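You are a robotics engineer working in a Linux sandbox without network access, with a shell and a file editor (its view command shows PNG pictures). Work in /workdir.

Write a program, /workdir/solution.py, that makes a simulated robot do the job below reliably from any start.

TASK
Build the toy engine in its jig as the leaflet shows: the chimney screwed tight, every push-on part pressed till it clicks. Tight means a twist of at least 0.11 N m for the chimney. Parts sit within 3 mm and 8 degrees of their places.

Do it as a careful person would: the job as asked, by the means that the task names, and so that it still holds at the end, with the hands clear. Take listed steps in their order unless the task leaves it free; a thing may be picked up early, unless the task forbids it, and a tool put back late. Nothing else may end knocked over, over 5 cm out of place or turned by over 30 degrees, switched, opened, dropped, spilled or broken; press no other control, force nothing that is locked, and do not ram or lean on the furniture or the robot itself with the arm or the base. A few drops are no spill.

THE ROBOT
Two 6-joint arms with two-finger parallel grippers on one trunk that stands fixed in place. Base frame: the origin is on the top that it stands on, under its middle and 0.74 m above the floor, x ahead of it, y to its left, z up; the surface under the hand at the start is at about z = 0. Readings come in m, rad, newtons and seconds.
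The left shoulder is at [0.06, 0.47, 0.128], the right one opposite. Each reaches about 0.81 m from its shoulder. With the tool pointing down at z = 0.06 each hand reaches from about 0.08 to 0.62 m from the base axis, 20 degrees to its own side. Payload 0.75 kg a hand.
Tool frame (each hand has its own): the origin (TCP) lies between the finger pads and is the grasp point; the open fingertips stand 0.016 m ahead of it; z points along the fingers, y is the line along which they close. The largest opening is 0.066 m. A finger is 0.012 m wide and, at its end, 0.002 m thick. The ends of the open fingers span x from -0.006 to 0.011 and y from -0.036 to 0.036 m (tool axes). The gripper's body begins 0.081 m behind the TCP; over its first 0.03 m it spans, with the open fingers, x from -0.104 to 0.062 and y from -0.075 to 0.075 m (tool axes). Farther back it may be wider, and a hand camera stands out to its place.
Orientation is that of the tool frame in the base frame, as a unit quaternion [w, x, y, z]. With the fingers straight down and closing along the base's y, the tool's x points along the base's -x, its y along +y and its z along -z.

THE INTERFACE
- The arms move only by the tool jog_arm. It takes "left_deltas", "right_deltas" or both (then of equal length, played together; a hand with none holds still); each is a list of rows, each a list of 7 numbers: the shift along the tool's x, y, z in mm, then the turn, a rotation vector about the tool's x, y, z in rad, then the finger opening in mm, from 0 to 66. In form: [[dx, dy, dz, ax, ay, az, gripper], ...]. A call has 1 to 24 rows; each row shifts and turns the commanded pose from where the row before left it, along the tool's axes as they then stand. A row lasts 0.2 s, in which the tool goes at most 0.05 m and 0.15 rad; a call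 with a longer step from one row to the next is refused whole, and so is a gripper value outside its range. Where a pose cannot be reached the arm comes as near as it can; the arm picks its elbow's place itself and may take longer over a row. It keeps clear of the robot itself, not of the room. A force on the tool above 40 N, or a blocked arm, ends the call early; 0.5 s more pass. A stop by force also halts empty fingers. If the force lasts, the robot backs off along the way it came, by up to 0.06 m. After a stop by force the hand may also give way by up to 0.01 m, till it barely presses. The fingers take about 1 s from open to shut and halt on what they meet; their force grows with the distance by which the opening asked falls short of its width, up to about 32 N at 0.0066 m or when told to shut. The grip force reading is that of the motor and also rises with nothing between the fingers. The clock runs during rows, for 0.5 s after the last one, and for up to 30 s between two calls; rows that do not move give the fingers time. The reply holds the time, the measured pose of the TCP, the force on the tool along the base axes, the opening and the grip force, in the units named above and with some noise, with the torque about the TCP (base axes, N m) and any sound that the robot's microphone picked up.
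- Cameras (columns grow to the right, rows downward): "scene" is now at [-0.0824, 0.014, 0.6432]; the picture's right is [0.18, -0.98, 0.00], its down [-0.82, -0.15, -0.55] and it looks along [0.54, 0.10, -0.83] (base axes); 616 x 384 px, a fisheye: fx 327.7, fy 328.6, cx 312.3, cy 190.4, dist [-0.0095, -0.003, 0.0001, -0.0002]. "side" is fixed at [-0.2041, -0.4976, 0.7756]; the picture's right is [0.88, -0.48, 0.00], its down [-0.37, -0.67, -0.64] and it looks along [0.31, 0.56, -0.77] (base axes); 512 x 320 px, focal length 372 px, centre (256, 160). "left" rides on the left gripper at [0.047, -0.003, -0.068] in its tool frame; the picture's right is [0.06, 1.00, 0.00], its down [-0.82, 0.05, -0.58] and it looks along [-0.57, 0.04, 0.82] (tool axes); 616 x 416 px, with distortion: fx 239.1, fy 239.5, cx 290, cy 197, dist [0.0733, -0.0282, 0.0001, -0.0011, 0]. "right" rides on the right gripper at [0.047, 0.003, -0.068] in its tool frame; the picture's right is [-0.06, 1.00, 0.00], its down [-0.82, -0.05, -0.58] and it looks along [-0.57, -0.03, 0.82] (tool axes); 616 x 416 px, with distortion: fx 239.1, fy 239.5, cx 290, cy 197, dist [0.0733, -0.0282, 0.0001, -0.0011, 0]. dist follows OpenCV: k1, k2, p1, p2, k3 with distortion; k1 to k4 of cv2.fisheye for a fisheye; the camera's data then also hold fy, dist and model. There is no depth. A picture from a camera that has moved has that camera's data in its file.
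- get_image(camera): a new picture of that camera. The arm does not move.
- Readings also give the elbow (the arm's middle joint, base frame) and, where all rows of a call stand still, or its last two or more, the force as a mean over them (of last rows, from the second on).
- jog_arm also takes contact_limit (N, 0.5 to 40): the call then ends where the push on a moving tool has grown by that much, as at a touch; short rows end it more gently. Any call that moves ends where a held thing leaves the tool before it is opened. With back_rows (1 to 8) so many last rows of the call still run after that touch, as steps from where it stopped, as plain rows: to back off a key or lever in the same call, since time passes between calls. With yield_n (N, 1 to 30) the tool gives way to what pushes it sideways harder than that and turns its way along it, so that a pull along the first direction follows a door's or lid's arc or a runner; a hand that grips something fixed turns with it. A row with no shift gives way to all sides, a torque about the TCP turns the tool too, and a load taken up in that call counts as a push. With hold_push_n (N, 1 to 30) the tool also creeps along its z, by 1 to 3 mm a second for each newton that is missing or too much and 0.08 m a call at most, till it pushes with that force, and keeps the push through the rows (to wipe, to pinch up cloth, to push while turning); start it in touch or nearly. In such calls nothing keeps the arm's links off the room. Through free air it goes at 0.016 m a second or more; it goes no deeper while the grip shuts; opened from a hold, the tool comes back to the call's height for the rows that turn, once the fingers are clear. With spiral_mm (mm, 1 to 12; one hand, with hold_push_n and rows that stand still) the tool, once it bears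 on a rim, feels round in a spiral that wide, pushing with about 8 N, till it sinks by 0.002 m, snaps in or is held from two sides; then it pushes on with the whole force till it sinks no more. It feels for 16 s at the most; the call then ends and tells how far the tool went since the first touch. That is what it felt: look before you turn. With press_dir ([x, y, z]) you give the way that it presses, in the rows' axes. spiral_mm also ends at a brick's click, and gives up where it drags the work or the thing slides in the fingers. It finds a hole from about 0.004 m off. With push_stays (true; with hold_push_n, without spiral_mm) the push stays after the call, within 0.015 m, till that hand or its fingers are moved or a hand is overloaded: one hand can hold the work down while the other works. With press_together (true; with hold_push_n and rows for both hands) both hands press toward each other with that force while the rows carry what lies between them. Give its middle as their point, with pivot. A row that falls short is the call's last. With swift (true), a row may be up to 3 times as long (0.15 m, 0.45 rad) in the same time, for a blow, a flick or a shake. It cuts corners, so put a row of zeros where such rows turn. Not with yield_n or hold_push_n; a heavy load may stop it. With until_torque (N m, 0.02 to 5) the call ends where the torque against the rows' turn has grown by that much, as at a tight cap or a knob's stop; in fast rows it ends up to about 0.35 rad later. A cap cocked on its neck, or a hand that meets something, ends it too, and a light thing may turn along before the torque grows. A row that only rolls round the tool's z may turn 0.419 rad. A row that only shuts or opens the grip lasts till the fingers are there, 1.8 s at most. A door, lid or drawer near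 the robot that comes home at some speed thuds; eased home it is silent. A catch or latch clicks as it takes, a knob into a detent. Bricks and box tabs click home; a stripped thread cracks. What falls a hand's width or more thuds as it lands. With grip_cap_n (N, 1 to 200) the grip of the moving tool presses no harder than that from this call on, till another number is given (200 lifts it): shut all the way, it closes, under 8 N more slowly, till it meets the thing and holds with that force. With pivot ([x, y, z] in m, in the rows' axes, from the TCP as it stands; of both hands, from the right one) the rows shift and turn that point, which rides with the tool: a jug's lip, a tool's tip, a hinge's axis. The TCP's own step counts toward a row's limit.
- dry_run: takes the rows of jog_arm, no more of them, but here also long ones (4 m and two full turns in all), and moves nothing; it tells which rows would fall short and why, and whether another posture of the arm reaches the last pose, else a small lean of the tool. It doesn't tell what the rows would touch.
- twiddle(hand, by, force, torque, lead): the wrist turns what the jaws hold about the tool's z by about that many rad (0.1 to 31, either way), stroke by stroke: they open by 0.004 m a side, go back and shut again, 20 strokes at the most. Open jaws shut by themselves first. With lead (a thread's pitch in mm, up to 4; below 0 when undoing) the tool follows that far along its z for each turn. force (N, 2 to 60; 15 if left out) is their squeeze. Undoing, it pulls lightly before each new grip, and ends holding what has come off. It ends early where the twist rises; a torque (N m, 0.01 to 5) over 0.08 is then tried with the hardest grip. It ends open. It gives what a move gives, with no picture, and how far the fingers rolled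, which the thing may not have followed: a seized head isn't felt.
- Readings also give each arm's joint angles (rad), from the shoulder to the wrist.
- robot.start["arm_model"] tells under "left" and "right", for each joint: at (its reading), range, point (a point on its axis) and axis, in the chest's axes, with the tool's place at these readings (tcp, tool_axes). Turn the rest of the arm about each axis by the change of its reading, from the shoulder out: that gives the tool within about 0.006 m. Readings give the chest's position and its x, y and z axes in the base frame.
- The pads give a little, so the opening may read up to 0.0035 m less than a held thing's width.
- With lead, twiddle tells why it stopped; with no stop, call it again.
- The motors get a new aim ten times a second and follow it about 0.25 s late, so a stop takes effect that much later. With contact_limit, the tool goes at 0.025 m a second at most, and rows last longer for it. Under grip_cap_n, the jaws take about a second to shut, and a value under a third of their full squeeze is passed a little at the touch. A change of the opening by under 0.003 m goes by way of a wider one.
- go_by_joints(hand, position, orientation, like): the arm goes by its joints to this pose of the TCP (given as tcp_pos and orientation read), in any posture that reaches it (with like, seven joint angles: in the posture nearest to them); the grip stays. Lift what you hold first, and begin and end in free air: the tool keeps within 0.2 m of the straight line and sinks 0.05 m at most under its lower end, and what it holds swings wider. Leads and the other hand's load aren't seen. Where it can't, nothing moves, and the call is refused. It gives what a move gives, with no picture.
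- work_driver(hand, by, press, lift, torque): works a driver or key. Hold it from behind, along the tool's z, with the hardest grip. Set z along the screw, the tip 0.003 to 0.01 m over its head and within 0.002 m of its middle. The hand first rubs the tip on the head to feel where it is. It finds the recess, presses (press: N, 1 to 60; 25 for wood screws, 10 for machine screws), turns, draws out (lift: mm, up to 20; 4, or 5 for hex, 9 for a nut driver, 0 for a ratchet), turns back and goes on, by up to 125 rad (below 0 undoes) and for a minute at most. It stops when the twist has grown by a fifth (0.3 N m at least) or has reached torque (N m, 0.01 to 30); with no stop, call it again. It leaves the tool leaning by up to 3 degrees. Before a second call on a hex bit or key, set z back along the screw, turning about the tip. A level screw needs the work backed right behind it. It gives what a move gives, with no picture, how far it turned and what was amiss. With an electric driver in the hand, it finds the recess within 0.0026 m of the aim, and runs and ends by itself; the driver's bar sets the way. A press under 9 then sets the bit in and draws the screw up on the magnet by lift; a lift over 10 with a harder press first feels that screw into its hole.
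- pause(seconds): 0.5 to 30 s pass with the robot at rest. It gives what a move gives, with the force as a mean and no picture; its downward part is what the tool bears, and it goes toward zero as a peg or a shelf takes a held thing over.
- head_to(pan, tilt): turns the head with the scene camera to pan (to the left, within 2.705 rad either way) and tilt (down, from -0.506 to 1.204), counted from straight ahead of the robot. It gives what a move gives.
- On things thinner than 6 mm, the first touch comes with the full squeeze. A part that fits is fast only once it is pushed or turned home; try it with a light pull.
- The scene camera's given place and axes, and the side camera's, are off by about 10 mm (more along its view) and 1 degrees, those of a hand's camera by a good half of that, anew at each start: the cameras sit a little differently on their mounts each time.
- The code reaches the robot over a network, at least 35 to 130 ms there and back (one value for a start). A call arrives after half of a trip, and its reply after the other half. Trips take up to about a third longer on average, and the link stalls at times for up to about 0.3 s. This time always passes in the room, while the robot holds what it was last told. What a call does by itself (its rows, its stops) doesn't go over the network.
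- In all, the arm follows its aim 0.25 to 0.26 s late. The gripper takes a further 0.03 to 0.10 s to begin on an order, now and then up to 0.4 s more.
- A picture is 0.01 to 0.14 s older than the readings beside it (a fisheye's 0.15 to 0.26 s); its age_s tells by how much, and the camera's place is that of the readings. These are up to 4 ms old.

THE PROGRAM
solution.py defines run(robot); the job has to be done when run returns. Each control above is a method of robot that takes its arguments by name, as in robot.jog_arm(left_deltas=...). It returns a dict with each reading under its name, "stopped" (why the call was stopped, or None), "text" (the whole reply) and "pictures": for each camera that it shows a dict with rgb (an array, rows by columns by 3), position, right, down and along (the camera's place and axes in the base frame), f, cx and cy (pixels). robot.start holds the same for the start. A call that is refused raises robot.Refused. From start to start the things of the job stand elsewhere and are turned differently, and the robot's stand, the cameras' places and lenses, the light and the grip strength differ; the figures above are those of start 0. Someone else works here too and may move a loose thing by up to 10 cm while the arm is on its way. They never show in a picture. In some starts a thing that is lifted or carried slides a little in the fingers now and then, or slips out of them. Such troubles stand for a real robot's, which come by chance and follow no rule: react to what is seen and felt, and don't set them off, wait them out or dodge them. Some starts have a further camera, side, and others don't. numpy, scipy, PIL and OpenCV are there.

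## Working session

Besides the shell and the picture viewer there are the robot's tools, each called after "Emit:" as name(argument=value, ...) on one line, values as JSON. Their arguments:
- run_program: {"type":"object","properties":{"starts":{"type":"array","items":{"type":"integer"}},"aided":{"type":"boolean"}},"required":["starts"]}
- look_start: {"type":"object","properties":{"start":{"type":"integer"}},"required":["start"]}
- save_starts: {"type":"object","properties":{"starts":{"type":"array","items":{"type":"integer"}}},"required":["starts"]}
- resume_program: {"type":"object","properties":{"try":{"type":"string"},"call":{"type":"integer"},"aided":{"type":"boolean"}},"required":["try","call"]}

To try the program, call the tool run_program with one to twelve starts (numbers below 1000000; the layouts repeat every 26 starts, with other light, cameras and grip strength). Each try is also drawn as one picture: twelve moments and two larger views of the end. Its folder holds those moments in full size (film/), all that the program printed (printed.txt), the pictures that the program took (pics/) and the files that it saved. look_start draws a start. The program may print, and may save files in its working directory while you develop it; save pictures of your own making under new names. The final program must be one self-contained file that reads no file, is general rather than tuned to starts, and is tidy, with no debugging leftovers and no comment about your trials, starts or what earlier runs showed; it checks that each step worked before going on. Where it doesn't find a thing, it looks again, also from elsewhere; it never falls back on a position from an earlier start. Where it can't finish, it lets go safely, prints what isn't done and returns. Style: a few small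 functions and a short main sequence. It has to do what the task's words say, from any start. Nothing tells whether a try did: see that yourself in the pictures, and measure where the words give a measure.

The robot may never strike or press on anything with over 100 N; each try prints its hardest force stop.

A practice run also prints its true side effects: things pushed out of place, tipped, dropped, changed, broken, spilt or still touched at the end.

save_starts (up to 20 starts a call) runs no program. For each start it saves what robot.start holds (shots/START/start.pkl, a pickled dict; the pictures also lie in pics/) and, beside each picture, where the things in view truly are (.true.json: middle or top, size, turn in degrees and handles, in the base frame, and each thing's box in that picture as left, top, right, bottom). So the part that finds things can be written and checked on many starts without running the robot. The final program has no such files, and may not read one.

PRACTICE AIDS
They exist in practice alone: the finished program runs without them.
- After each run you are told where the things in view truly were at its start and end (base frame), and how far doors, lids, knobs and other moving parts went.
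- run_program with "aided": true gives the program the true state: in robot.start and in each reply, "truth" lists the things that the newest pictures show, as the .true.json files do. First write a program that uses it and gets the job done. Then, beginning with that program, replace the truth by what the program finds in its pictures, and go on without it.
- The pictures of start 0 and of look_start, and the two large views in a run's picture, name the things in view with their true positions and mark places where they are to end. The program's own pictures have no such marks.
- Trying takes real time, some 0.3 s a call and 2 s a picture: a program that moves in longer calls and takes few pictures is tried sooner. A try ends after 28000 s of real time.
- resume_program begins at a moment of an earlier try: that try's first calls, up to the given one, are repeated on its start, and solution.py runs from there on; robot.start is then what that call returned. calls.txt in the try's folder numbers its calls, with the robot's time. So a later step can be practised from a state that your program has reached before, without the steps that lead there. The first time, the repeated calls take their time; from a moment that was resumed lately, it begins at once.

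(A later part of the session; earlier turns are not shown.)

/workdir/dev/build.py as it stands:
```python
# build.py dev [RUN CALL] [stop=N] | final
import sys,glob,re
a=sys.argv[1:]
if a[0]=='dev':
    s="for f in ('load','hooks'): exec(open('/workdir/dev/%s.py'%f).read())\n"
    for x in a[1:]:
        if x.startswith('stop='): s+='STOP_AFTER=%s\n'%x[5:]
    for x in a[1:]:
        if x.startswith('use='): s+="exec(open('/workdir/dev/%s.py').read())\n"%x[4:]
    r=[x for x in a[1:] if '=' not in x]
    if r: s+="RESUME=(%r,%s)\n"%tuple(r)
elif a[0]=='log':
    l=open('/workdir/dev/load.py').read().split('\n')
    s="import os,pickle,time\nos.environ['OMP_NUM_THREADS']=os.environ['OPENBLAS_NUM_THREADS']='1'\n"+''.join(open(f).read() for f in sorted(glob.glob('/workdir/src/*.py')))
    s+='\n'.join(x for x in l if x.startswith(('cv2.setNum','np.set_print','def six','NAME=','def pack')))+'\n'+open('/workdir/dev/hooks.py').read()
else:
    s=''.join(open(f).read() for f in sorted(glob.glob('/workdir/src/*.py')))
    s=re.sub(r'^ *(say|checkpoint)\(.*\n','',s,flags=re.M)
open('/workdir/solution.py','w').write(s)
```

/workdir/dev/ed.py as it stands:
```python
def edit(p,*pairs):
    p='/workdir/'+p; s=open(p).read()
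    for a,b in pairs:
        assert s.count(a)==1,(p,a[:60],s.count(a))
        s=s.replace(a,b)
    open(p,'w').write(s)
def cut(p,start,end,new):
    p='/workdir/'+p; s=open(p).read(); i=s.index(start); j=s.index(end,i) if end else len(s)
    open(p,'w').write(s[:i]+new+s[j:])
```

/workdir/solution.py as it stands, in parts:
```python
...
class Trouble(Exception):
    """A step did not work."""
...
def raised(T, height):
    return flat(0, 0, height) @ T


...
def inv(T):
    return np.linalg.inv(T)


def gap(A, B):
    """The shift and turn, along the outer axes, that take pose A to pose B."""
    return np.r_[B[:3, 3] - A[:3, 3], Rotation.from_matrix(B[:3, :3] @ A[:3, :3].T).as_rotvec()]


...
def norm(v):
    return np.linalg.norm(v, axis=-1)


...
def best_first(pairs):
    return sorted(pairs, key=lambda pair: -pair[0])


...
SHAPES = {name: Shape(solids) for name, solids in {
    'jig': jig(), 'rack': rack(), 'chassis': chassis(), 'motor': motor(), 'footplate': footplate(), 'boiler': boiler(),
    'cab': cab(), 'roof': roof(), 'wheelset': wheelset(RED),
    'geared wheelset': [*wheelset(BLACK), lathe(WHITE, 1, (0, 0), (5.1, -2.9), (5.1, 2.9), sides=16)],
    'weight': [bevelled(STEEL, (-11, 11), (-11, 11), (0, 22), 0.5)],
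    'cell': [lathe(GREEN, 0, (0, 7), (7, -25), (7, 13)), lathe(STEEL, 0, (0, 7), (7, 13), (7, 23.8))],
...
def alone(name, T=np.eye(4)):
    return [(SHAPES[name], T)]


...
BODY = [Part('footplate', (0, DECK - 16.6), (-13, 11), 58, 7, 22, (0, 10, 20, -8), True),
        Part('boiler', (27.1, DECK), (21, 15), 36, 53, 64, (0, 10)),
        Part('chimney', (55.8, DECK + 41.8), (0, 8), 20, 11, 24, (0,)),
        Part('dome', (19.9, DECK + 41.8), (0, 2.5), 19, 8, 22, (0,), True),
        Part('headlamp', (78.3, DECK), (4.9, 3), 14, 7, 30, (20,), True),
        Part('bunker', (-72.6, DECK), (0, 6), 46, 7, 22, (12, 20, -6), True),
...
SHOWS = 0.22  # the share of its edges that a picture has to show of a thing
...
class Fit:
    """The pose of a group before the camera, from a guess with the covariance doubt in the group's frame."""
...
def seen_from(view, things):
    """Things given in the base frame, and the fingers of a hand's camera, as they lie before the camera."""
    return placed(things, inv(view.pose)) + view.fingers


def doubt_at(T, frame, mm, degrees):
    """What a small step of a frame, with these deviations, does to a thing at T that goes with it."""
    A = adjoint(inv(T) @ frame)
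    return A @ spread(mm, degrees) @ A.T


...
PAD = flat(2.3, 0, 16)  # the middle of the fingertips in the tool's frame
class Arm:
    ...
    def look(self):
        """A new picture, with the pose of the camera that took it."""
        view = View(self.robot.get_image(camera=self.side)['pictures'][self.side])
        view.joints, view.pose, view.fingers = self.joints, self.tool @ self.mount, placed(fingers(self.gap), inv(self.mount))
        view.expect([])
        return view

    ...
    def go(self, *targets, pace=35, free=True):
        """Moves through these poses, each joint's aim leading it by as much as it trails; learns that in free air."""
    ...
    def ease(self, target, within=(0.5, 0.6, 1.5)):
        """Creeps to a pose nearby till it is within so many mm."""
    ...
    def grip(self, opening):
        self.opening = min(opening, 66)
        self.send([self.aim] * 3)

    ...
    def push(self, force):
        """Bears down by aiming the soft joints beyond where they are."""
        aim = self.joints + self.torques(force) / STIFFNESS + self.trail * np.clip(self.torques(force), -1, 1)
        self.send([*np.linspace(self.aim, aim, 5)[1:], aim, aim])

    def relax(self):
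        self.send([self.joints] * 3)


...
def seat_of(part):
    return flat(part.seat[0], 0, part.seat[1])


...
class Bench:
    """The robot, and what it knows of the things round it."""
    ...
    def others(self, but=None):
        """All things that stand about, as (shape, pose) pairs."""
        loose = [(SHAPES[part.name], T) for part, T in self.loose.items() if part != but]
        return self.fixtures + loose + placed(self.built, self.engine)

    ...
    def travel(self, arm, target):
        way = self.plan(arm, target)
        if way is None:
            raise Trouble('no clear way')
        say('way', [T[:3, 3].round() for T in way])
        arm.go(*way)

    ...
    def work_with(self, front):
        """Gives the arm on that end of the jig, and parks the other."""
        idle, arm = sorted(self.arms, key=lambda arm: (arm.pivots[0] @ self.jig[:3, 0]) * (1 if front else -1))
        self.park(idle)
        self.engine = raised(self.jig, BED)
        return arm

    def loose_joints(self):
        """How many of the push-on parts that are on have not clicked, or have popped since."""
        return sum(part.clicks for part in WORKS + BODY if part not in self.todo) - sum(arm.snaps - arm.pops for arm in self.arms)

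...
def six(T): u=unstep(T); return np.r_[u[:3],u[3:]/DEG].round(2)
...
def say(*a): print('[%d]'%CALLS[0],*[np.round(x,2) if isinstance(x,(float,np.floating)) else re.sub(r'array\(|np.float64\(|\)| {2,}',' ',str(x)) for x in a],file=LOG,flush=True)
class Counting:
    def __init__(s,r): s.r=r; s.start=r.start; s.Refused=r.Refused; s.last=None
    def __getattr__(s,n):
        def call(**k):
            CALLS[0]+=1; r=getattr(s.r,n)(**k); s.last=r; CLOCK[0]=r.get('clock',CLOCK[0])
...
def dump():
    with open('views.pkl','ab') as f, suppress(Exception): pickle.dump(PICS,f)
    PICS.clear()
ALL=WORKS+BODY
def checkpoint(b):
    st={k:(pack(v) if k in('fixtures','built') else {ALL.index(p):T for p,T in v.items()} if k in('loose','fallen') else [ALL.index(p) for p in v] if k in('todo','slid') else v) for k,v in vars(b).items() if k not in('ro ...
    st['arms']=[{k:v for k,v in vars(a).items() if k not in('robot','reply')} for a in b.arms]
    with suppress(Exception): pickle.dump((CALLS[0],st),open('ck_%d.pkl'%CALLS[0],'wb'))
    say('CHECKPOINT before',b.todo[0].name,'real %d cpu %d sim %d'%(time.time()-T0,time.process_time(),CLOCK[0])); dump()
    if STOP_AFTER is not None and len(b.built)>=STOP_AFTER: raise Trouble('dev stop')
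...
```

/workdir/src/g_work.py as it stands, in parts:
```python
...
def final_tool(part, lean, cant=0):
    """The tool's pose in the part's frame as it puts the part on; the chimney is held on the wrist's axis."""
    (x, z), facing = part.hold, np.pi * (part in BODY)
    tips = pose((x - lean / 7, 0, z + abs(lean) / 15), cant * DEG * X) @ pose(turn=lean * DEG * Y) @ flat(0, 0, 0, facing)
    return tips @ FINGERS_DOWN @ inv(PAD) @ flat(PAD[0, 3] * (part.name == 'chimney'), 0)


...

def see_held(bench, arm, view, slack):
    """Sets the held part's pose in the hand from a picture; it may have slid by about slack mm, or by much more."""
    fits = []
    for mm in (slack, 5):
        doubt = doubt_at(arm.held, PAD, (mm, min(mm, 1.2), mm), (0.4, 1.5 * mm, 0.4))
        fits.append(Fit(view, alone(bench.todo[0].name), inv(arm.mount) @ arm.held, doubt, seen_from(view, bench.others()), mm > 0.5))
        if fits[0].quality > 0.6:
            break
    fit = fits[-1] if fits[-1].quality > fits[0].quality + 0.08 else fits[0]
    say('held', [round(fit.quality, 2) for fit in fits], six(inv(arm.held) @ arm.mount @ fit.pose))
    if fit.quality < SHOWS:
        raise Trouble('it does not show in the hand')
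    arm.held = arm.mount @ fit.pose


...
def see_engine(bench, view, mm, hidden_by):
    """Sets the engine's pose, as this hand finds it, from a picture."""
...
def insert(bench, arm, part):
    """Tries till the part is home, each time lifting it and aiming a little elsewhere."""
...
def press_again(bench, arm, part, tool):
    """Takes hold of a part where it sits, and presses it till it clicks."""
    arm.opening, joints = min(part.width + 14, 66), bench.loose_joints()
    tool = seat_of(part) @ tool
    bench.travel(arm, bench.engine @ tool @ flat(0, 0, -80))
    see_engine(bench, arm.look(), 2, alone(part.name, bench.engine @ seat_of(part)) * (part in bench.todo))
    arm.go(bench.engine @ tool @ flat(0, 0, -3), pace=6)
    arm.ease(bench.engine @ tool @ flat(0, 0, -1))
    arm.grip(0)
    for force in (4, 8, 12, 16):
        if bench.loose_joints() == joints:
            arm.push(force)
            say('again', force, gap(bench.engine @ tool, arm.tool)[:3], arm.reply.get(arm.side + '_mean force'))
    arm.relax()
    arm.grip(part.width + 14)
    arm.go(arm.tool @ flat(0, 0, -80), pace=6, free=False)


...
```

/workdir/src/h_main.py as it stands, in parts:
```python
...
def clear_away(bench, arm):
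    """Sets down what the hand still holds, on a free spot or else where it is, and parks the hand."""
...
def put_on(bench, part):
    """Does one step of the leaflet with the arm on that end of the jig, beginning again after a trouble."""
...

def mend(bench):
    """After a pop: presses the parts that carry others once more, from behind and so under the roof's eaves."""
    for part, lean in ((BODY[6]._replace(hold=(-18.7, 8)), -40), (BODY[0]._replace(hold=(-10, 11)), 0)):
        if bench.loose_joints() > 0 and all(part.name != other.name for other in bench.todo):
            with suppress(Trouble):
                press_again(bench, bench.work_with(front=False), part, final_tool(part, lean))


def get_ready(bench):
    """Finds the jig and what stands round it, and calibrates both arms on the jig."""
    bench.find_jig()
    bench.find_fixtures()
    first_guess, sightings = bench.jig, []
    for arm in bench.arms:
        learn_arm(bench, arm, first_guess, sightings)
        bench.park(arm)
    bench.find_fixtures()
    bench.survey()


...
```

```bash
cd /workdir && cp -r src dev/src_old10 && python - <<'EOF'
exec(open('dev/ed.py').read())
cut('src/g_work.py','def see_held(','    if fit.quality < SHOWS:\n        raise Trouble(\'it does not show',
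'''def see_held(bench, arm, view, slack):
    """Sets the held part's pose in the hand from a picture; it may have slid by about slack mm, or by much more."""
    def fit_within(across, along):
        doubt = doubt_at(arm.held, PAD, (across, min(across, 1.2), along), (0.4, 1.5 * along, 0.4))
        return Fit(view, alone(bench.todo[0].name), inv(arm.mount) @ arm.held, doubt, seen_from(view, bench.others()), along > 0.5)

    fit = fit_within(slack, slack)
    steady = norm(gap(arm.held, arm.mount @ fit.pose)[:3]) < 1
    if fit.quality < 0.6 or not steady:
        rivals = (0.08 * steady, fit), (0, fit_within(1.5, 5)), (-0.08, fit_within(5, 5))
        say('rivals', [round(fit.quality, 2) for _, fit in rivals])
        _, fit = best_first((bonus + rival.quality, rival) for bonus, rival in rivals)[0]
    say('held', [round(fit.quality, 2)], six(inv(arm.held) @ arm.mount @ fit.pose))
''')
edit('src/g_work.py',
("""    arm.opening, joints = min(part.width + 14, 66), bench.loose_joints()
""","""    arm.opening, sounds = min(part.width + 14, 66), arm.snaps + arm.pops
"""),
("""    for force in (4, 8, 12, 16):
        if bench.loose_joints() == joints:
""","""    say('holding', part.name, arm.gap, gap(bench.engine @ tool, arm.tool)[:3], arm.reply.get(arm.side + '_mean force'))
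    for force in (4,) if part.name == 'roof' else (4, 8, 12, 16):
        if arm.snaps + arm.pops == sounds:
"""))
cut('src/h_main.py','def mend(','def get_ready',
'''def mend(bench):
    """After a pop: presses the push-on parts once more, one after another, till the loose one clicks.

    The rear arm takes those that carry others, the cab from behind and so under the roof's eaves.
    """
    footplate, _, _, dome, headlamp, bunker, cab, roof = BODY
    cab, footplate = cab._replace(hold=(-18.7, 8), leans=(-40,)), footplate._replace(hold=(-10, 11))
    for part in (cab, roof, bunker, cab, footplate, headlamp, dome):
        if bench.loose_joints() > 0 and all(part.name != other.name for other in bench.todo):
            with suppress(Trouble):
                press_again(bench, bench.work_with(front=part not in (cab, footplate)), part, final_tool(part, part.leans[0]))


''')
open('dev/exp_mix.py','w').write('''# starts >= 52000: practice harness (short build, then loosen the cab by over-pressing and mend); others: the normal program
_normal=_run
def F(arm): return np.array(arm.reply.get(arm.side+'_mean force') or arm.reply[arm.side+'_wrist_force'])
def _run(robot):
    if int(os.getcwd().split('start')[-1])<52000: return _normal(robot)
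    bench=Bench(robot); get_ready(bench)
    for part in (ALL[0],ALL[7],ALL[12],ALL[13],ALL[14]):
        bench.todo.remove(part); bench.todo.insert(0,part); checkpoint(bench); put_on(bench,part); bench.built+=alone(part.name,seat_of(part)); bench.todo.remove(part); mend(bench)
    checkpoint(bench)
    while time.time()-T0<1200 and bench.loose_joints()<1:
        part=ALL[14]; arm=bench.work_with(front=True)
        top=lambda: raised(bench.engine @ seat_of(part) @ final_tool(part, 0), SHAPES[part.name].corners[:, 2].max() - part.hold[1])
        bench.travel(arm,raised(top(),50)); see_engine(bench,arm.look(),2,[])
        arm.grip(0); arm.go(raised(top(),20),pace=8); arm.ease(raised(top(),4),(1,1,1)); arm.go(top(),pace=3,free=False)
        for f in range(8,34,3):
            if bench.loose_joints()<1: arm.push(f); say('over',f,F(arm))
        arm.relax(); arm.go(raised(top(),40),pace=6,free=False); arm.grip(66); say('POPPED',bench.loose_joints())
        mend(bench); say('MENDED',bench.loose_joints()); dump()
    for arm in bench.arms: clear_away(bench,arm)
''')
EOF
python dev/build.py dev use=exp_mix; cat solution.py
```

```text
for f in ('load','hooks'): exec(open('/workdir/dev/%s.py'%f).read())
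exec(open('/workdir/dev/exp_mix.py').read())
```

Emit:
run_program(starts=[52001,52010,52007,26001,26002,26004,26006,26007], aided=true)

```text
start 52001: the program crashed; ended at 557 s after 371 calls; force stops 1, the hardest at 40 N; side effects: loco roof is still touched; picture: runs/060_start52001/film.png
truly, at the start (base frame, m): engine chassis middle [0.047, 0.25, 0.012], turned -106.0 degrees; geared wheelset middle [0.14, 0.26, 0.026], turned -90.0 degrees; plain wheelset middle [0.14, 0.312, 0.026], turned -90.0 degrees; plain wheelset middle [0.14, 0.208, 0.026], turned -90.0 degrees; engine motor middle [0.258, 0.106, 0.008], turned -107.0 degrees; ballast weight middle [0.226, 0.245, 0.011], turned -91.0 degrees; green boiler middle [0.138, -0.153, 0.025], turned -100.0 degrees; green cell middle [0.214, 0.332, 0.007], turned -80.0 degrees; red footplate middle [0.05, -0.241, 0.035], turned -97.0 degrees; chimney middle [0.315, -0.065, 0.015], turned -67.0 degrees; yellow dome middle [0.268, -0.112, 0.009], turned -70.0 degrees; headlamp middle [0.137, -0.249, 0.009], turned -125.0 degrees; blue cab middle [0.209, -0.303, 0.022], turned -109.0 degrees; cab roof middle [0.366, -0.165, 0.007], turned -81.0 degrees; coal bunker middle [0.337, -0.237, 0.012], turned -123.0 degrees; engine leaflet middle [0.461, 0.136, 0.133], turned -95.0 degrees
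truly, at the end (base frame, m): engine chassis middle [0.165, 0.026, 0.033], turned -90.0 degrees; geared wheelset middle [0.14, 0.26, 0.026], turned -90.0 degrees; plain wheelset middle [0.14, 0.312, 0.026], turned -90.0 degrees; plain wheelset middle [0.14, 0.208, 0.026], turned -90.0 degrees; engine motor middle [0.258, 0.106, 0.008], turned -107.0 degrees; ballast weight middle [0.226, 0.245, 0.011], turned -91.0 degrees; green boiler middle [0.138, -0.153, 0.025], turned -100.0 degrees; green cell middle [0.214, 0.332, 0.007], turned -80.0 degrees; red footplate middle [0.165, 0.02, 0.072], turned -90.0 degrees; chimney middle [0.315, -0.065, 0.015], turned -67.0 degrees; yellow dome middle [0.268, -0.112, 0.009], turned -70.0 degrees; headlamp middle [0.137, -0.249, 0.009], turned -125.0 degrees; blue cab middle [0.165, 0.059, 0.076], turned -90.0 degrees; cab roof middle [0.165, 0.059, 0.099], turned -90.0 degrees; coal bunker middle [0.166, 0.092, 0.066], turned -91.0 degrees; small parts carton middle [0.545, 0.48, 0.065], turned -84.0 degrees
Traceback (most recent call last):
  File "<string>", line 43, in run
  File "<string>", line 16, in _run
  File "/workdir/src/d_arm.py", line 199, in push
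    self.send([*np.linspace(self.aim, aim, 5)[1:], aim, aim])
    ~~~~~~~~~^^^^^^^^^^^^^^^^^^^^^^^^^^^^^^^^^^^^^^^^^^^^^^^^
  File "/workdir/src/d_arm.py", line 109, in send
    raise Trouble(stop)
<run_path>.Trouble: stopped in row 3 (right hand): the force on the tool passed its limit at 40 N (the readings are from after the stop); the commanded pose is now the measured one

start 52010: the program crashed; ended at 877 s after 528 calls; force stops 0; side effects: none; picture: runs/060_start52010/film.png
truly, at the start (base frame, m): engine chassis middle [0.047, 0.294, 0.012], turned -82.0 degrees; geared wheelset middle [0.14, 0.26, 0.026], turned -90.0 degrees; plain wheelset middle [0.14, 0.312, 0.026], turned -90.0 degrees; plain wheelset middle [0.14, 0.208, 0.026], turned -90.0 degrees; engine motor middle [0.273, 0.142, 0.008], turned -88.0 degrees; ballast weight middle [0.2, 0.229, 0.011], turned -86.0 degrees; green boiler middle [0.078, -0.092, 0.025], turned -84.0 degrees; green cell middle [0.174, 0.382, 0.007], turned -69.0 degrees; red footplate middle [0.048, -0.258, 0.035], turned -98.0 degrees; chimney middle [0.259, -0.061, 0.015], turned -75.0 degrees; yellow dome middle [0.239, -0.143, 0.009], turned -98.0 degrees; headlamp middle [0.227, -0.226, 0.009], turned -118.0 degrees; blue cab middle [0.195, -0.326, 0.022], turned -115.0 degrees; cab roof middle [0.339, -0.187, 0.007], turned -94.0 degrees; coal bunker middle [0.158, -0.139, 0.012], turned -109.0 degrees; engine leaflet middle [0.453, 0.097, 0.133], turned -74.0 degrees
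truly, at the end (base frame, m): engine chassis middle [0.165, 0.026, 0.034], turned -90.0 degrees; geared wheelset middle [0.14, 0.26, 0.026], turned -90.0 degrees; plain wheelset middle [0.14, 0.312, 0.026], turned -90.0 degrees; plain wheelset middle [0.14, 0.208, 0.026], turned -90.0 degrees; engine motor middle [0.273, 0.142, 0.008], turned -88.0 degrees; ballast weight middle [0.2, 0.229, 0.011], turned -86.0 degrees; green boiler middle [0.078, -0.092, 0.025], turned -84.0 degrees; green cell middle [0.174, 0.382, 0.007], turned -69.0 degrees; red footplate middle [0.165, 0.019, 0.072], turned -90.0 degrees; chimney middle [0.259, -0.061, 0.015], turned -75.0 degrees; yellow dome middle [0.239, -0.143, 0.009], turned -98.0 degrees; headlamp middle [0.227, -0.226, 0.009], turned -118.0 degrees; blue cab middle [0.165, 0.058, 0.076], turned -90.0 degrees; cab roof middle [0.165, 0.058, 0.099], turned -90.0 degrees; coal bunker middle [0.165, 0.092, 0.066], turned -90.0 degrees; small parts carton middle [0.545, 0.48, 0.065], turned -84.0 degrees
Traceback (most recent call last):
  File "<string>", line 43, in run
  File "<string>", line 14, in _run
  File "/workdir/src/d_arm.py", line 184, in ease
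    raise Trouble('something is in the way')
<run_path>.Trouble: something is in the way

start 52007: the program crashed; ended at 1341 s after 823 calls; force stops 1, the hardest at 40 N; side effects: loco roof is still touched; picture: runs/060_start52007/film.png
truly, at the start (base frame, m): engine chassis middle [0.055, 0.147, 0.012], turned -88.0 degrees; geared wheelset middle [0.14, 0.26, 0.026], turned -90.0 degrees; plain wheelset middle [0.14, 0.312, 0.026], turned -90.0 degrees; plain wheelset middle [0.14, 0.208, 0.026], turned -90.0 degrees; engine motor middle [0.314, 0.15, 0.008], turned -74.0 degrees; ballast weight middle [0.289, 0.254, 0.011], turned -102.0 degrees; green boiler middle [0.136, -0.166, 0.025], turned -86.0 degrees; green cell middle [0.162, 0.377, 0.007], turned -76.0 degrees; red footplate middle [0.045, -0.206, 0.035], turned -101.0 degrees; chimney middle [0.342, -0.066, 0.015], turned -87.0 degrees; yellow dome middle [0.249, -0.067, 0.009], turned -59.0 degrees; headlamp middle [0.271, -0.199, 0.009], turned -95.0 degrees; blue cab middle [0.136, -0.333, 0.022], turned -100.0 degrees; cab roof middle [0.288, -0.13, 0.007], turned -92.0 degrees; coal bunker middle [0.366, -0.184, 0.012], turned -111.0 degrees; engine leaflet middle [0.51, 0.079, 0.133], turned -94.0 degrees
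truly, at the end (base frame, m): engine chassis middle [0.165, 0.026, 0.034], turned -90.0 degrees; geared wheelset middle [0.14, 0.26, 0.026], turned -90.0 degrees; plain wheelset middle [0.14, 0.312, 0.026], turned -90.0 degrees; plain wheelset middle [0.14, 0.208, 0.026], turned -90.0 degrees; engine motor middle [0.314, 0.15, 0.008], turned -74.0 degrees; ballast weight middle [0.289, 0.254, 0.011], turned -102.0 degrees; green boiler middle [0.136, -0.166, 0.025], turned -86.0 degrees; green cell middle [0.162, 0.377, 0.007], turned -76.0 degrees; red footplate middle [0.165, 0.02, 0.072], turned -90.0 degrees; chimney middle [0.342, -0.066, 0.015], turned -87.0 degrees; yellow dome middle [0.249, -0.067, 0.009], turned -59.0 degrees; headlamp middle [0.271, -0.199, 0.009], turned -95.0 degrees; blue cab middle [0.165, 0.059, 0.076], turned -90.0 degrees; cab roof middle [0.165, 0.059, 0.099], turned -90.0 degrees; coal bunker middle [0.165, 0.092, 0.066], turned -90.0 degrees; small parts carton middle [0.545, 0.48, 0.065], turned -84.0 degrees
Traceback (most recent call last):
  File "<string>", line 43, in run
  File "<string>", line 16, in _run
  File "/workdir/src/d_arm.py", line 199, in push
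    self.send([*np.linspace(self.aim, aim, 5)[1:], aim, aim])
    ~~~~~~~~~^^^^^^^^^^^^^^^^^^^^^^^^^^^^^^^^^^^^^^^^^^^^^^^^
  File "/workdir/src/d_arm.py", line 109, in send
    raise Trouble(stop)
<run_path>.Trouble: stopped in row 6 (right hand): the force on the tool passed its limit at 40 N (the readings are from after the stop); the commanded pose is now the measured one

start 26001: the program ran to its end; ended at 1170 s after 793 calls; force stops 0; side effects: none; picture: runs/060_start26001/film.png
truly, at the start (base frame, m): engine chassis middle [0.047, 0.25, 0.012], turned -106.0 degrees; geared wheelset middle [0.14, 0.26, 0.026], turned -90.0 degrees; plain wheelset middle [0.14, 0.312, 0.026], turned -90.0 degrees; plain wheelset middle [0.14, 0.208, 0.026], turned -90.0 degrees; engine motor middle [0.258, 0.106, 0.008], turned -107.0 degrees; ballast weight middle [0.226, 0.246, 0.011], turned -91.0 degrees; green boiler middle [0.138, -0.153, 0.025], turned -100.0 degrees; green cell middle [0.214, 0.332, 0.007], turned -80.0 degrees; red footplate middle [0.05, -0.241, 0.035], turned -97.0 degrees; chimney middle [0.315, -0.065, 0.015], turned -67.0 degrees; yellow dome middle [0.268, -0.112, 0.009], turned -70.0 degrees; headlamp middle [0.137, -0.249, 0.009], turned -125.0 degrees; blue cab middle [0.209, -0.303, 0.022], turned -109.0 degrees; cab roof middle [0.366, -0.165, 0.007], turned -81.0 degrees; coal bunker middle [0.337, -0.237, 0.012], turned -123.0 degrees; engine leaflet middle [0.461, 0.136, 0.133], turned -95.0 degrees
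truly, at the end (base frame, m): engine chassis middle [0.164, 0.026, 0.034], turned -90.0 degrees; geared wheelset middle [0.163, 0.06, 0.03], turned -90.0 degrees; plain wheelset middle [0.163, 0.016, 0.03], turned -90.0 degrees; plain wheelset middle [0.164, -0.029, 0.03], turned -90.0 degrees; engine motor middle [0.164, 0.076, 0.038], turned -91.0 degrees; ballast weight middle [0.165, -0.047, 0.035], turned -90.0 degrees; green boiler middle [0.165, -0.008, 0.079], turned -90.0 degrees; green cell middle [0.164, 0.016, 0.04], turned -91.0 degrees; red footplate middle [0.164, 0.019, 0.072], turned -90.0 degrees; chimney middle [0.165, -0.037, 0.11], turned -85.0 degrees; yellow dome middle [0.165, -0.001, 0.105], turned -72.0 degrees; headlamp middle [0.165, -0.059, 0.063], turned -90.0 degrees; blue cab middle [0.164, 0.058, 0.076], turned -90.0 degrees; cab roof middle [0.164, 0.058, 0.099], turned -90.0 degrees; coal bunker middle [0.164, 0.092, 0.066], turned -90.0 degrees; small parts carton middle [0.545, 0.48, 0.065], turned -84.0 degrees
The engine is built.

start 26002: the program ran to its end; ended at 1147 s after 748 calls; force stops 0; side effects: none; picture: runs/060_start26002/film.png
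truly, at the start (base frame, m): engine chassis middle [0.042, 0.286, 0.012], turned -69.0 degrees; geared wheelset middle [0.14, 0.26, 0.026], turned -90.0 degrees; plain wheelset middle [0.14, 0.312, 0.026], turned -90.0 degrees; plain wheelset middle [0.14, 0.208, 0.026], turned -90.0 degrees; engine motor middle [0.258, 0.2, 0.008], turned -78.0 degrees; ballast weight middle [0.21, 0.261, 0.011], turned -57.0 degrees; green boiler middle [0.086, -0.057, 0.025], turned -85.0 degrees; green cell middle [0.223, 0.336, 0.007], turned -119.0 degrees; red footplate middle [0.036, -0.231, 0.035], turned -114.0 degrees; chimney middle [0.218, -0.135, 0.015], turned -59.0 degrees; yellow dome middle [0.332, -0.196, 0.009], turned -84.0 degrees; headlamp middle [0.247, -0.244, 0.009], turned -107.0 degrees; blue cab middle [0.152, -0.197, 0.022], turned -116.0 degrees; cab roof middle [0.297, -0.108, 0.007], turned -119.0 degrees; coal bunker middle [0.352, -0.246, 0.012], turned -118.0 degrees; engine leaflet middle [0.452, 0.103, 0.133], turned -91.0 degrees
truly, at the end (base frame, m): engine chassis middle [0.165, 0.026, 0.034], turned -90.0 degrees; geared wheelset middle [0.164, 0.06, 0.03], turned -90.0 degrees; plain wheelset middle [0.163, 0.016, 0.03], turned -90.0 degrees; plain wheelset middle [0.165, -0.028, 0.03], turned -90.0 degrees; engine motor middle [0.164, 0.076, 0.038], turned -90.0 degrees; ballast weight middle [0.164, -0.046, 0.035], turned -90.0 degrees; green boiler middle [0.164, -0.008, 0.079], turned -90.0 degrees; green cell middle [0.164, 0.016, 0.04], turned -90.0 degrees; red footplate middle [0.165, 0.02, 0.072], turned -90.0 degrees; chimney middle [0.165, -0.036, 0.11], turned -78.0 degrees; yellow dome middle [0.164, -0.001, 0.105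], turned -85.0 degrees; headlamp middle [0.165, -0.059, 0.063], turned -90.0 degrees; blue cab middle [0.164, 0.059, 0.076], turned -90.0 degrees; cab roof middle [0.164, 0.059, 0.099], turned -90.0 degrees; coal bunker middle [0.164, 0.092, 0.066], turned -90.0 degrees; small parts carton middle [0.545, 0.48, 0.065], turned -84.0 degrees
The engine is built.

start 26004: the program ran to its end; ended at 1255 s after 780 calls; force stops 0; side effects: none; picture: runs/060_start26004/film.png
truly, at the start (base frame, m): engine chassis middle [0.06, 0.299, 0.012], turned -100.0 degrees; geared wheelset middle [0.14, 0.26, 0.026], turned -90.0 degrees; plain wheelset middle [0.14, 0.312, 0.026], turned -90.0 degrees; plain wheelset middle [0.14, 0.208, 0.026], turned -90.0 degrees; engine motor middle [0.283, 0.098, 0.008], turned -88.0 degrees; ballast weight middle [0.331, 0.239, 0.011], turned -84.0 degrees; green boiler middle [0.16, -0.206, 0.025], turned -100.0 degrees; green cell middle [0.294, 0.318, 0.007], turned -119.0 degrees; red footplate middle [0.015, -0.203, 0.035], turned -83.0 degrees; chimney middle [0.346, -0.08, 0.015], turned -80.0 degrees; yellow dome middle [0.226, -0.175, 0.009], turned -89.0 degrees; headlamp middle [0.111, -0.165, 0.009], turned -95.0 degrees; blue cab middle [0.14, -0.348, 0.022], turned -113.0 degrees; cab roof middle [0.294, -0.143, 0.007], turned -86.0 degrees; coal bunker middle [0.285, -0.307, 0.012], turned -107.0 degrees; engine leaflet middle [0.498, -0.112, 0.133], turned -98.0 degrees
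truly, at the end (base frame, m): engine chassis middle [0.165, 0.026, 0.034], turned -90.0 degrees; geared wheelset middle [0.164, 0.059, 0.03], turned -90.0 degrees; plain wheelset middle [0.164, 0.016, 0.03], turned -90.0 degrees; plain wheelset middle [0.164, -0.029, 0.03], turned -90.0 degrees; engine motor middle [0.165, 0.076, 0.038], turned -89.0 degrees; ballast weight middle [0.165, -0.046, 0.035], turned -90.0 degrees; green boiler middle [0.165, -0.008, 0.079], turned -90.0 degrees; green cell middle [0.165, 0.016, 0.041], turned -90.0 degrees; red footplate middle [0.165, 0.019, 0.072], turned -90.0 degrees; chimney middle [0.165, -0.037, 0.11], turned -117.0 degrees; yellow dome middle [0.165, -0.001, 0.105], turned -86.0 degrees; headlamp middle [0.165, -0.059, 0.063], turned -90.0 degrees; blue cab middle [0.165, 0.058, 0.076], turned -90.0 degrees; cab roof middle [0.165, 0.058, 0.099], turned -90.0 degrees; coal bunker middle [0.165, 0.092, 0.066], turned -90.0 degrees; small parts carton middle [0.545, 0.48, 0.065], turned -84.0 degrees
The engine is built.

start 26006: the program ran to its end; ended at 1205 s after 806 calls; force stops 0; side effects: none; picture: runs/060_start26006/film.png
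truly, at the start (base frame, m): engine chassis middle [0.008, 0.172, 0.012], turned -78.0 degrees; geared wheelset middle [0.14, 0.26, 0.026], turned -90.0 degrees; plain wheelset middle [0.14, 0.312, 0.026], turned -90.0 degrees; plain wheelset middle [0.14, 0.208, 0.026], turned -90.0 degrees; engine motor middle [0.313, 0.154, 0.008], turned -96.0 degrees; ballast weight middle [0.308, 0.256, 0.011], turned -70.0 degrees; green boiler middle [0.163, -0.185, 0.025], turned -75.0 degrees; green cell middle [0.229, 0.375, 0.007], turned -51.0 degrees; red footplate middle [0.049, -0.148, 0.035], turned -109.0 degrees; chimney middle [0.234, -0.155, 0.015], turned -78.0 degrees; yellow dome middle [0.324, -0.107, 0.009], turned -52.0 degrees; headlamp middle [0.14, -0.267, 0.009], turned -66.0 degrees; blue cab middle [0.125, -0.323, 0.022], turned -62.0 degrees; cab roof middle [0.306, -0.204, 0.007], turned -50.0 degrees; coal bunker middle [0.285, -0.3, 0.012], turned -118.0 degrees; engine leaflet middle [0.482, 0.011, 0.133], turned -89.0 degrees
truly, at the end (base frame, m): engine chassis middle [0.165, 0.026, 0.034], turned -90.0 degrees; geared wheelset middle [0.166, 0.06, 0.03], turned -90.0 degrees; plain wheelset middle [0.166, 0.016, 0.03], turned -89.0 degrees; plain wheelset middle [0.164, -0.029, 0.03], turned -90.0 degrees; engine motor middle [0.164, 0.076, 0.038], turned -90.0 degrees; ballast weight middle [0.165, -0.047, 0.035], turned -90.0 degrees; green boiler middle [0.165, -0.008, 0.079], turned -90.0 degrees; green cell middle [0.165, 0.016, 0.04], turned -90.0 degrees; red footplate middle [0.165, 0.019, 0.072], turned -90.0 degrees; chimney middle [0.165, -0.037, 0.11], turned -115.0 degrees; yellow dome middle [0.165, -0.001, 0.105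], turned -50.0 degrees; headlamp middle [0.165, -0.059, 0.063], turned -90.0 degrees; blue cab middle [0.165, 0.058, 0.076], turned 90.0 degrees; cab roof middle [0.165, 0.058, 0.099], turned -90.0 degrees; coal bunker middle [0.165, 0.092, 0.066], turned -90.0 degrees; small parts carton middle [0.545, 0.48, 0.065], turned -84.0 degrees
The engine is built.

start 26007: the program ran to its end; ended at 1269 s after 813 calls; force stops 0; side effects: none; picture: runs/060_start26007/film.png
truly, at the start (base frame, m): engine chassis middle [0.055, 0.147, 0.012], turned -88.0 degrees; geared wheelset middle [0.14, 0.26, 0.026], turned -90.0 degrees; plain wheelset middle [0.14, 0.312, 0.026], turned -90.0 degrees; plain wheelset middle [0.14, 0.208, 0.026], turned -90.0 degrees; engine motor middle [0.314, 0.15, 0.008], turned -74.0 degrees; ballast weight middle [0.289, 0.254, 0.011], turned -102.0 degrees; green boiler middle [0.136, -0.166, 0.025], turned -86.0 degrees; green cell middle [0.162, 0.377, 0.007], turned -76.0 degrees; red footplate middle [0.045, -0.206, 0.035], turned -101.0 degrees; chimney middle [0.342, -0.066, 0.015], turned -87.0 degrees; yellow dome middle [0.249, -0.067, 0.009], turned -59.0 degrees; headlamp middle [0.271, -0.199, 0.009], turned -95.0 degrees; blue cab middle [0.136, -0.333, 0.022], turned -100.0 degrees; cab roof middle [0.288, -0.13, 0.007], turned -92.0 degrees; coal bunker middle [0.366, -0.184, 0.012], turned -111.0 degrees; engine leaflet middle [0.51, 0.079, 0.133], turned -94.0 degrees
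truly, at the end (base frame, m): engine chassis middle [0.165, 0.027, 0.034], turned -90.0 degrees; geared wheelset middle [0.165, 0.06, 0.03], turned -90.0 degrees; plain wheelset middle [0.164, 0.016, 0.03], turned -90.0 degrees; plain wheelset middle [0.164, -0.028, 0.03], turned -90.0 degrees; engine motor middle [0.165, 0.076, 0.038], turned -91.0 degrees; ballast weight middle [0.165, -0.046, 0.035], turned -90.0 degrees; green boiler middle [0.165, -0.007, 0.079], turned -89.0 degrees; green cell middle [0.165, 0.017, 0.041], turned -90.0 degrees; red footplate middle [0.165, 0.02, 0.072], turned -90.0 degrees; chimney middle [0.165, -0.036, 0.11], turned -107.0 degrees; yellow dome middle [0.165, 0.0, 0.105], turned -102.0 degrees; headlamp middle [0.165, -0.059, 0.063], turned -91.0 degrees; blue cab middle [0.165, 0.059, 0.076], turned -90.0 degrees; cab roof middle [0.165, 0.059, 0.099], turned -90.0 degrees; coal bunker middle [0.165, 0.093, 0.066], turned -90.0 degrees; small parts carton middle [0.545, 0.48, 0.065], turned -84.0 degrees
weight: stopped in row 8 (left hand): the held thing left the tool; the commanded pose is now the measured one
The engine is built.
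```

```bash
cd /workdir; for s in 52001 52010 52007; do echo == $s; awk '/CHECKPOINT before geared/{p=1} p' runs/060_start$s/log.txt | grep -E "heard|POPPED|MENDED|holding|stopped|reach" | cut -c1-150; done; grep -h "again" runs/060_start52007/log.txt | head -30
```

```text
== 52001
[279]  >> jog_arm ['heard: pop']
[282] POPPED 1
[293]  >> jog_arm ['heard: snap']
[293] holding cab 49.1 [-0.48 -0.66 2.02] [-0.44, 0.41, -0.41]
[296] MENDED 0
[310]  >> jog_arm ['heard: pop']
[313] POPPED 1
[322]  >> jog_arm ['heard: snap']
[322] holding cab 48.8 [-0.11 0.64 1.08] [-1.44, 6.06, 4.11]
[325] MENDED 0
[340]  >> jog_arm ['heard: pop']
[343] POPPED 1
[351]  >> jog_arm ['heard: snap']
[351] holding cab 49.1 [ 0.17 -0.25 1.96] [-2.06, 6.08, 1.97]
[354] MENDED 0
[371]  >> jog_arm ['stopped in row 3 (right hand : the force on the tool passed its limit at 40 N (the readings are from after the stop ; the commande
== 52010
[287]  >> jog_arm ['heard: pop']
[290] POPPED 1
[299] holding cab 49.0 [0.05 0.93 0.83] [-0.36, -0.64, -1.24]
[300]  >> jog_arm ['heard: snap']
[303] MENDED 0
[315]  >> jog_arm ['heard: pop']
[318] POPPED 1
[326]  >> jog_arm ['heard: snap']
[326] holding cab 48.9 [0.25 0.99 0.52] [-1.74, 5.83, 1.72]
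[329] MENDED 0
[346]  >> jog_arm ['heard: pop']
[349] POPPED 1
[359]  >> jog_arm ['heard: snap']
[359] holding cab 49.4 [-0.09 -1.15 1.83] [-1.08, 6.18, 2.44]
[362] MENDED 0
[381]  >> jog_arm ['heard: pop']
[384] POPPED 1
[393]  >> jog_arm ['heard: snap']
[393] holding cab 49.4 [-0.09 1.13 1.06] [-1.26, 1.9, -0.58]
[396] MENDED 0
[415]  >> jog_arm ['heard: pop']
[418] POPPED 1
[428] holding cab 49.3 [-0.39 1.72 -0.63] [0.75, 0.91, 1.96]
[429]  >> jog_arm ['heard: snap']
[432] MENDED 0
[446]  >> jog_arm ['heard: pop']
[449] POPPED 1
[457]  >> jog_arm ['heard: snap']
[457] holding cab 49.1 [0.3 0.08 0.98] [-2.17, 5.3, 1.04]
[460] MENDED 0
[470]  >> jog_arm ['heard: pop']
[473] POPPED 1
[481] holding cab 48.7 [-0.27 0.02 0.67] [-0.87, 0.28, -0.8]
[482]  >> jog_arm ['heard: snap']
[485] MENDED 0
[502]  >> jog_arm ['heard: pop']
[505] POPPED 1
[516]  >> jog_arm ['heard: snap']
[516] holding cab 49.0 [0.71 0.31 1.22] [-0.54, 4.09, 2.28]
[519] MENDED 0
== 52007
[293]  >> jog_arm ['heard: pop']
[296] POPPED 1
[307] holding cab 49.2 [0.39 0.83 0.69] [-0.59, 1.54, 1.76]
[308]  >> jog_arm ['heard: snap']
[311] MENDED 0
[324]  >> jog_arm ['heard: pop']
[327] POPPED 1
[338]  >> jog_arm ['heard: snap']
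[338] holding cab 49.1 [ 0.83 1.64 -0.67] [-1.59, 3.74, 2.43]
[341] MENDED 0
[352]  >> jog_arm ['heard: pop']
[355] POPPED 1
[363]  >> jog_arm ['heard: snap']
[363] holding cab 49.0 [0.13 0.45 1.45] [-0.83, 4.31, 1.82]
[366] MENDED 0
[376]  >> jog_arm ['heard: pop']
[379] POPPED 1
[391] holding cab 49.0 [0.26 0.47 0.77] [-1.03, 3.59, 1.37]
[392]  >> jog_arm ['heard: snap']
[395] MENDED 0
[408]  >> jog_arm ['heard: pop']
[411] POPPED 1
[420]  >> jog_arm ['heard: snap']
[420] holding cab 49.0 [0.07 0.84 1.26] [-0.04, 2.39, 3.25]
[423] MENDED 0
[437]  >> jog_arm ['heard: pop']
[440] POPPED 1
[452]  >> jog_arm ['heard: snap']
[452] holding cab 48.9 [0.32 0.6 1.35] [0.17, 3.01, 4.46]
[455] MENDED 0
[468]  >> jog_arm ['heard: pop']
[471] POPPED 1
[481]  >> jog_arm ['heard: snap']
[481] holding cab 49.2 [-0.51 1.43 0.93] [1.99, -4.51, -0.65]
[484] MENDED 0
[505] POPPED 0
[505] MENDED 0
[515]  >> jog_arm ['heard: pop']
[518] POPPED 1
[527]  >> jog_arm ['heard: snap']
[527] holding cab 49.0 [-0.03 0.23 1.26] [-0.03, 1.26, 3.24]
[530] MENDED 0
[548]  >> jog_arm ['heard: pop']
[551] POPPED 1
[562]  >> jog_arm ['heard: snap']
[562] holding cab 48.9 [ 0.63 1.7 -1.21] [-0.97, 4.2, 4.41]
[565] MENDED 0
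[577]  >> jog_arm ['heard: pop']
[580] POPPED 1
[592] holding cab 49.5 [-0.95 0.68 5.24] [1.07, -2.63, -0.91]
[593]  >> jog_arm ['heard: snap']
[594]  >> jog_arm ['heard: pop']
[608] holding roof 53.6 [ 0.18 -0.54 1.36] [0.13, 0.78, -0.32]
[609]  >> jog_arm ['heard: snap']
[612] MENDED 0
[622]  >> jog_arm ['heard: pop']
[625] POPPED 1
[637]  >> jog_arm ['heard: snap']
[637] holding cab 48.8 [0.22 1.39 0.55] [-0.89, 2.31, -0.08]
[640] MENDED 0
[660]  >> jog_arm ['heard: pop']
[663] POPPED 1
[671]  >> jog_arm ['heard: snap']
[671] holding cab 48.9 [0.36 0.5 0.11] [-0.47, 2.83, 4.2]
[674] MENDED 0
[694]  >> jog_arm ['heard: pop']
[697] POPPED 1
[707]  >> jog_arm ['heard: snap']
[707] holding cab 49.2 [-1. -0.32 1.81] [0.87, -1.73, 0.61]
[710] MENDED 0
[725]  >> jog_arm ['heard: pop']
[728] POPPED 1
[737]  >> jog_arm ['heard: snap']
[737] holding cab 48.8 [0.11 1.53 0.71] [-0.07, 3.88, 5.38]
[740] MENDED 0
[754]  >> jog_arm ['heard: pop']
[757] POPPED 1
[768]  >> jog_arm ['heard: snap']
[768] holding cab 48.9 [ 0.09 0.35 -0.36] [-0.05, 1.1, 3.22]
[771] MENDED 0
[787]  >> jog_arm ['heard: pop']
[790] POPPED 1
[799]  >> jog_arm ['heard: snap']
[799] holding cab 48.9 [0.46 0.23 1.15] [-1.63, 5.28, 2.13]
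[802] MENDED 0
[823]  >> jog_arm ['stopped in row 6 (right hand : the force on the tool passed its limit at 40 N (the readings are from after the stop ; the commande
[308] again 4 [0.26 1.61 0.61] [0.03, -0.54, 6.9]
[392] again 4 [-0.26 0.99 0.44] [1.05, -1.04, 9.34]
[593] again 4 [-0.35 1.49 4.83] [0.51, 0.16, 9.31]
[609] again 4 [-0.23 -0.55 1.01] [0.87, 6.3, 10.32]
```

```bash
cd /workdir && for f in runs/0{58,59,60}*start26*/log.txt; do if grep -q "before dome" $f; then echo -n "${f:14:6} "; sed -n '/CHECKPOINT before chimney/,/CHECKPOINT before dome/p' $f | grep -E "stroke|^\[[0-9]*\] \[" | python -c "
import sys,re
print(*[(l.split()[3][0]+l.split()[-1]) if 'stroke' in l else l.split(' ',1)[1].strip() for l in sys.stdin])"; fi; done; python dev/build.py log; cp -r src dev/src_old11; grep -h TROUBLE runs/0{54,57,58,59,60}*/log.txt | grep -v "cell" | cut -c1-150
```

```text
26003/ T0.02 T0.07 T0.03 T0.04 T-0.01 T0.02 T0.07 T0.05 T0.02 T0.02 T0.03 T0.07 F-0.14 [0. 0. 0.07 0.12 0.19 0.24 0.26]
26015/ T0.01 T0.02 T0.05 T0.05 T0.03 T0.01 T0.04 T0.0 T0.03 T0.01 T0.04 T0.03 F-0.08 [0. 0. 0.11 0.14 0.17 0.19 0.15 0.23 0.25]
26017/ T0.05 T0.02 T0.01 T0.03 T0.01 T0.02 T0.04 T0.02 T0.03 T0.04 T0.04 T0.02 F-0.17 [0. 0. 0.06 0.16 0.16 0.21 0.2 0.22 0.22]
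26018/ T0.02 T0.03 T0.04 T0.01 T0.01 T0.03 T0.0 T0.05 T-0.01 T0.08 T0.0 T0.02 F-0.07 [0. 0. 0.07 0.18 0.23 0.17 0.22 0.26]
26024/ T0.05 T0.02 T-0.0 T0.03 T0.01 T0.01 T0.01 T-0.01 T0.0 T0.03 T0.03 T0.04 F-0.12 [0. 0. 0.06 0.22 0.17 0.23 0.2 0.27 0.26]
26005/ T0.03 T-0.01 T0.01 T-0.01 T0.03 T0.02 T0.03 T0.05 T0.02 T-0.02 T-0.03 T0.02 F-0.17 [0. 0. 0.09 0.15 0.19 0.21 0.24 0.23]
26010/ T0.07 T0.02 T0.05 T0.01 T0.03 T0.03 T0.07 T0.02 T-0.0 T0.07 T0.05 T0.02 F-0.05 [0. 0. 0.13 0.16 0.12 0.16 0.19 0.22 0.28 0.22 0.24 0.27]
26016/ T0.01 T0.01 T-0.01 T-0.01 T0.03 T0.07 T0.03 T-0.01 T0.05 T0.01 T0.04 T0.02 F-0.11 [0. 0. 0.12 0.08 0.16 0.24 0.15 0.17 0.26 0.2 0.26 0.25]
26020/ T0.01 T0.06 T0.0 T0.03 T-0.02 T0.02 T0.05 T0.03 T0.02 T0.02 T0.02 T0.02 F-0.15 [0. 0. 0.03 0.18 0.24 0.25]
26026/ T0.01 T-0.0 T0.02 T0.04 T0.03 T0.03 T-0.02 T-0.0 T0.03 T0.04 T0.02 T-0.02 F-0.16 [0. 0. 0.15 0.21 0.24 0.26]
26052/ T0.08 T0.02 T0.01 T0.03 T0.03 T0.01 T0.09 T0.03 T0.01 T0.01 T0.01 T0.05 F-0.14 [0. 0. 0.04 0.16 0.18 0.18 0.23 0.2 0.22 0.23]
26001/ T0.01 T-0.02 T-0.03 T0.09 T0.01 T0.03 T-0.0 T0.03 T0.0 T0.02 T0.0 T0.05 F-0.12 [0. 0. 0.07 0.22 0.21 0.25 0.26]
26002/ T-0.02 T0.05 T0.03 T0.02 T0.05 T0.0 T-0.0 T0.02 T0.01 T-0.02 T0.0 T0.02 F-0.12 [0. 0. 0.09 0.17 0.19 0.17 0.21 0.26 0.25]
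26004/ T0.02 T0.02 T0.07 T0.01 T-0.01 T-0.0 T0.02 T0.04 T0.02 T0.03 T0.03 T0.01 F-0.09 [0. 0. 0.13 0.2 0.22 0.24 0.2 0.26 0.27]
26006/ T0.01 T0.04 T0.02 T0.07 T0.02 T0.03 T-0.0 T0.03 T0.01 T0.04 T0.0 T0.02 F-0.1 [0. 0. 0.14 0.18 0.19 0.2 0.23 0.25]
26007/ T0.05 T0.05 T0.03 T0.04 T0.0 T0.04 T0.03 T0.02 T0.07 T0.01 T0.06 T0.02 F-0.13 [0. 0. 0.11 0.16 0.24 0.18 0.21 0.27 0.25]
[264] TROUBLE weight it has been moved [289.64 131.87 46.41 116.67 137.07 -0.32] 33.8
[708] TROUBLE cab out of reach [ 183.75 -313.71 55.68 -149.14 96.74 6.82] 62.1
[764] TROUBLE roof it has been moved [ 289.18 -142.25 40.07 -129.4 119.15 6.98] 65.6
[463] TROUBLE footplate out of reach [ 88.27 20.24 82.83 120. 124.38 -13.16] 57.2
[636] TROUBLE chimney out of reach [ 81.53 89.55 132.54 -123.6 128.92 2.76] 19.0
[638] TROUBLE chimney out of reach [ 81.44 89.6 144.21 -123.2 128.5 3.83] 19.0
[640] TROUBLE chimney out of reach [ 81.45 89.26 155.81 -122.96 128.24 4.54] 19.0
[642] TROUBLE chimney out of reach [ 83.63 87.45 169.33 -123.25 127.8 4.73] 19.0
[644] TROUBLE chimney out of reach [ 84.72 86.92 183.23 -123.26 127.8 4.74] 19.0
[646] TROUBLE chimney out of reach [ 85.02 87.07 198.88 -123.35 127.88 4.38] 19.0
[648] TROUBLE chimney out of reach [ 85.8 86.82 214.76 -123.44 127.96 4.39] 19.0
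[650] TROUBLE chimney out of reach [ 86.48 86.88 229.1 -123.79 127.95 4.03] 19.0
[459] TROUBLE footplate out of reach [101.31 19.37 87.26 119.95 122.6 -11.66] 57.0
[544] TROUBLE footplate the hand cannot get at it [ 60.08 307.02 89.07 -2.59 160.33 -1.32] 65.9
[591] TROUBLE footplate out of reach [104.09 20.28 87.95 123.62 125.17 -5.49] 56.9
[652] TROUBLE footplate out of reach [102.97 21.56 86.49 123.5 126.24 -6.07] 57.1
[692] TROUBLE footplate out of reach [103.99 18.17 85.68 122.97 126.27 -5.67] 57.1
[754] TROUBLE footplate out of reach [103.61 19.57 87.54 123.76 126.16 -5.72] 56.8
[801] TROUBLE footplate out of reach [102.96 21.88 88.96 124.11 126.18 -4.65] 57.1
[841] TROUBLE footplate out of reach [102.12 17.55 90.19 124.2 125.9 -5.36] 56.8
[279] TROUBLE weight it has been moved [212.44 245.04 45.74 110.68 141.91 0.12] 33.5
[597] TROUBLE dome it has slid in the fingers [ 165.34 3.86 122.67 -126.19 127.21 1.01] 18.0
[77] TROUBLE chassis it has been moved [ 39.67 214.54 45.81 -129.16 -124.87 -0.12] 52.0
[275] TROUBLE weight it has been moved [258.88 280.67 44.79 115.83 137.56 -0.07] 33.5
[365] TROUBLE footplate stopped in row 6 (right hand : the held thing left the tool; the commanded pose is now the measured one [ 31.8 -132.96 60.21 -
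[376] TROUBLE footplate stopped in row 6 (right hand : the held thing left the tool; the commanded pose is now the measured one [ 0.21 -220.51 59.78 1
[283] TROUBLE weight it has been moved [331.46 217.04 45.93 114.43 138.82 -0.2 ] 33.6
[279] TROUBLE weight stopped in row 8 (left hand : the held thing left the tool; the commanded pose is now the measured one [ 258.58 149.07 114.55 -13
```

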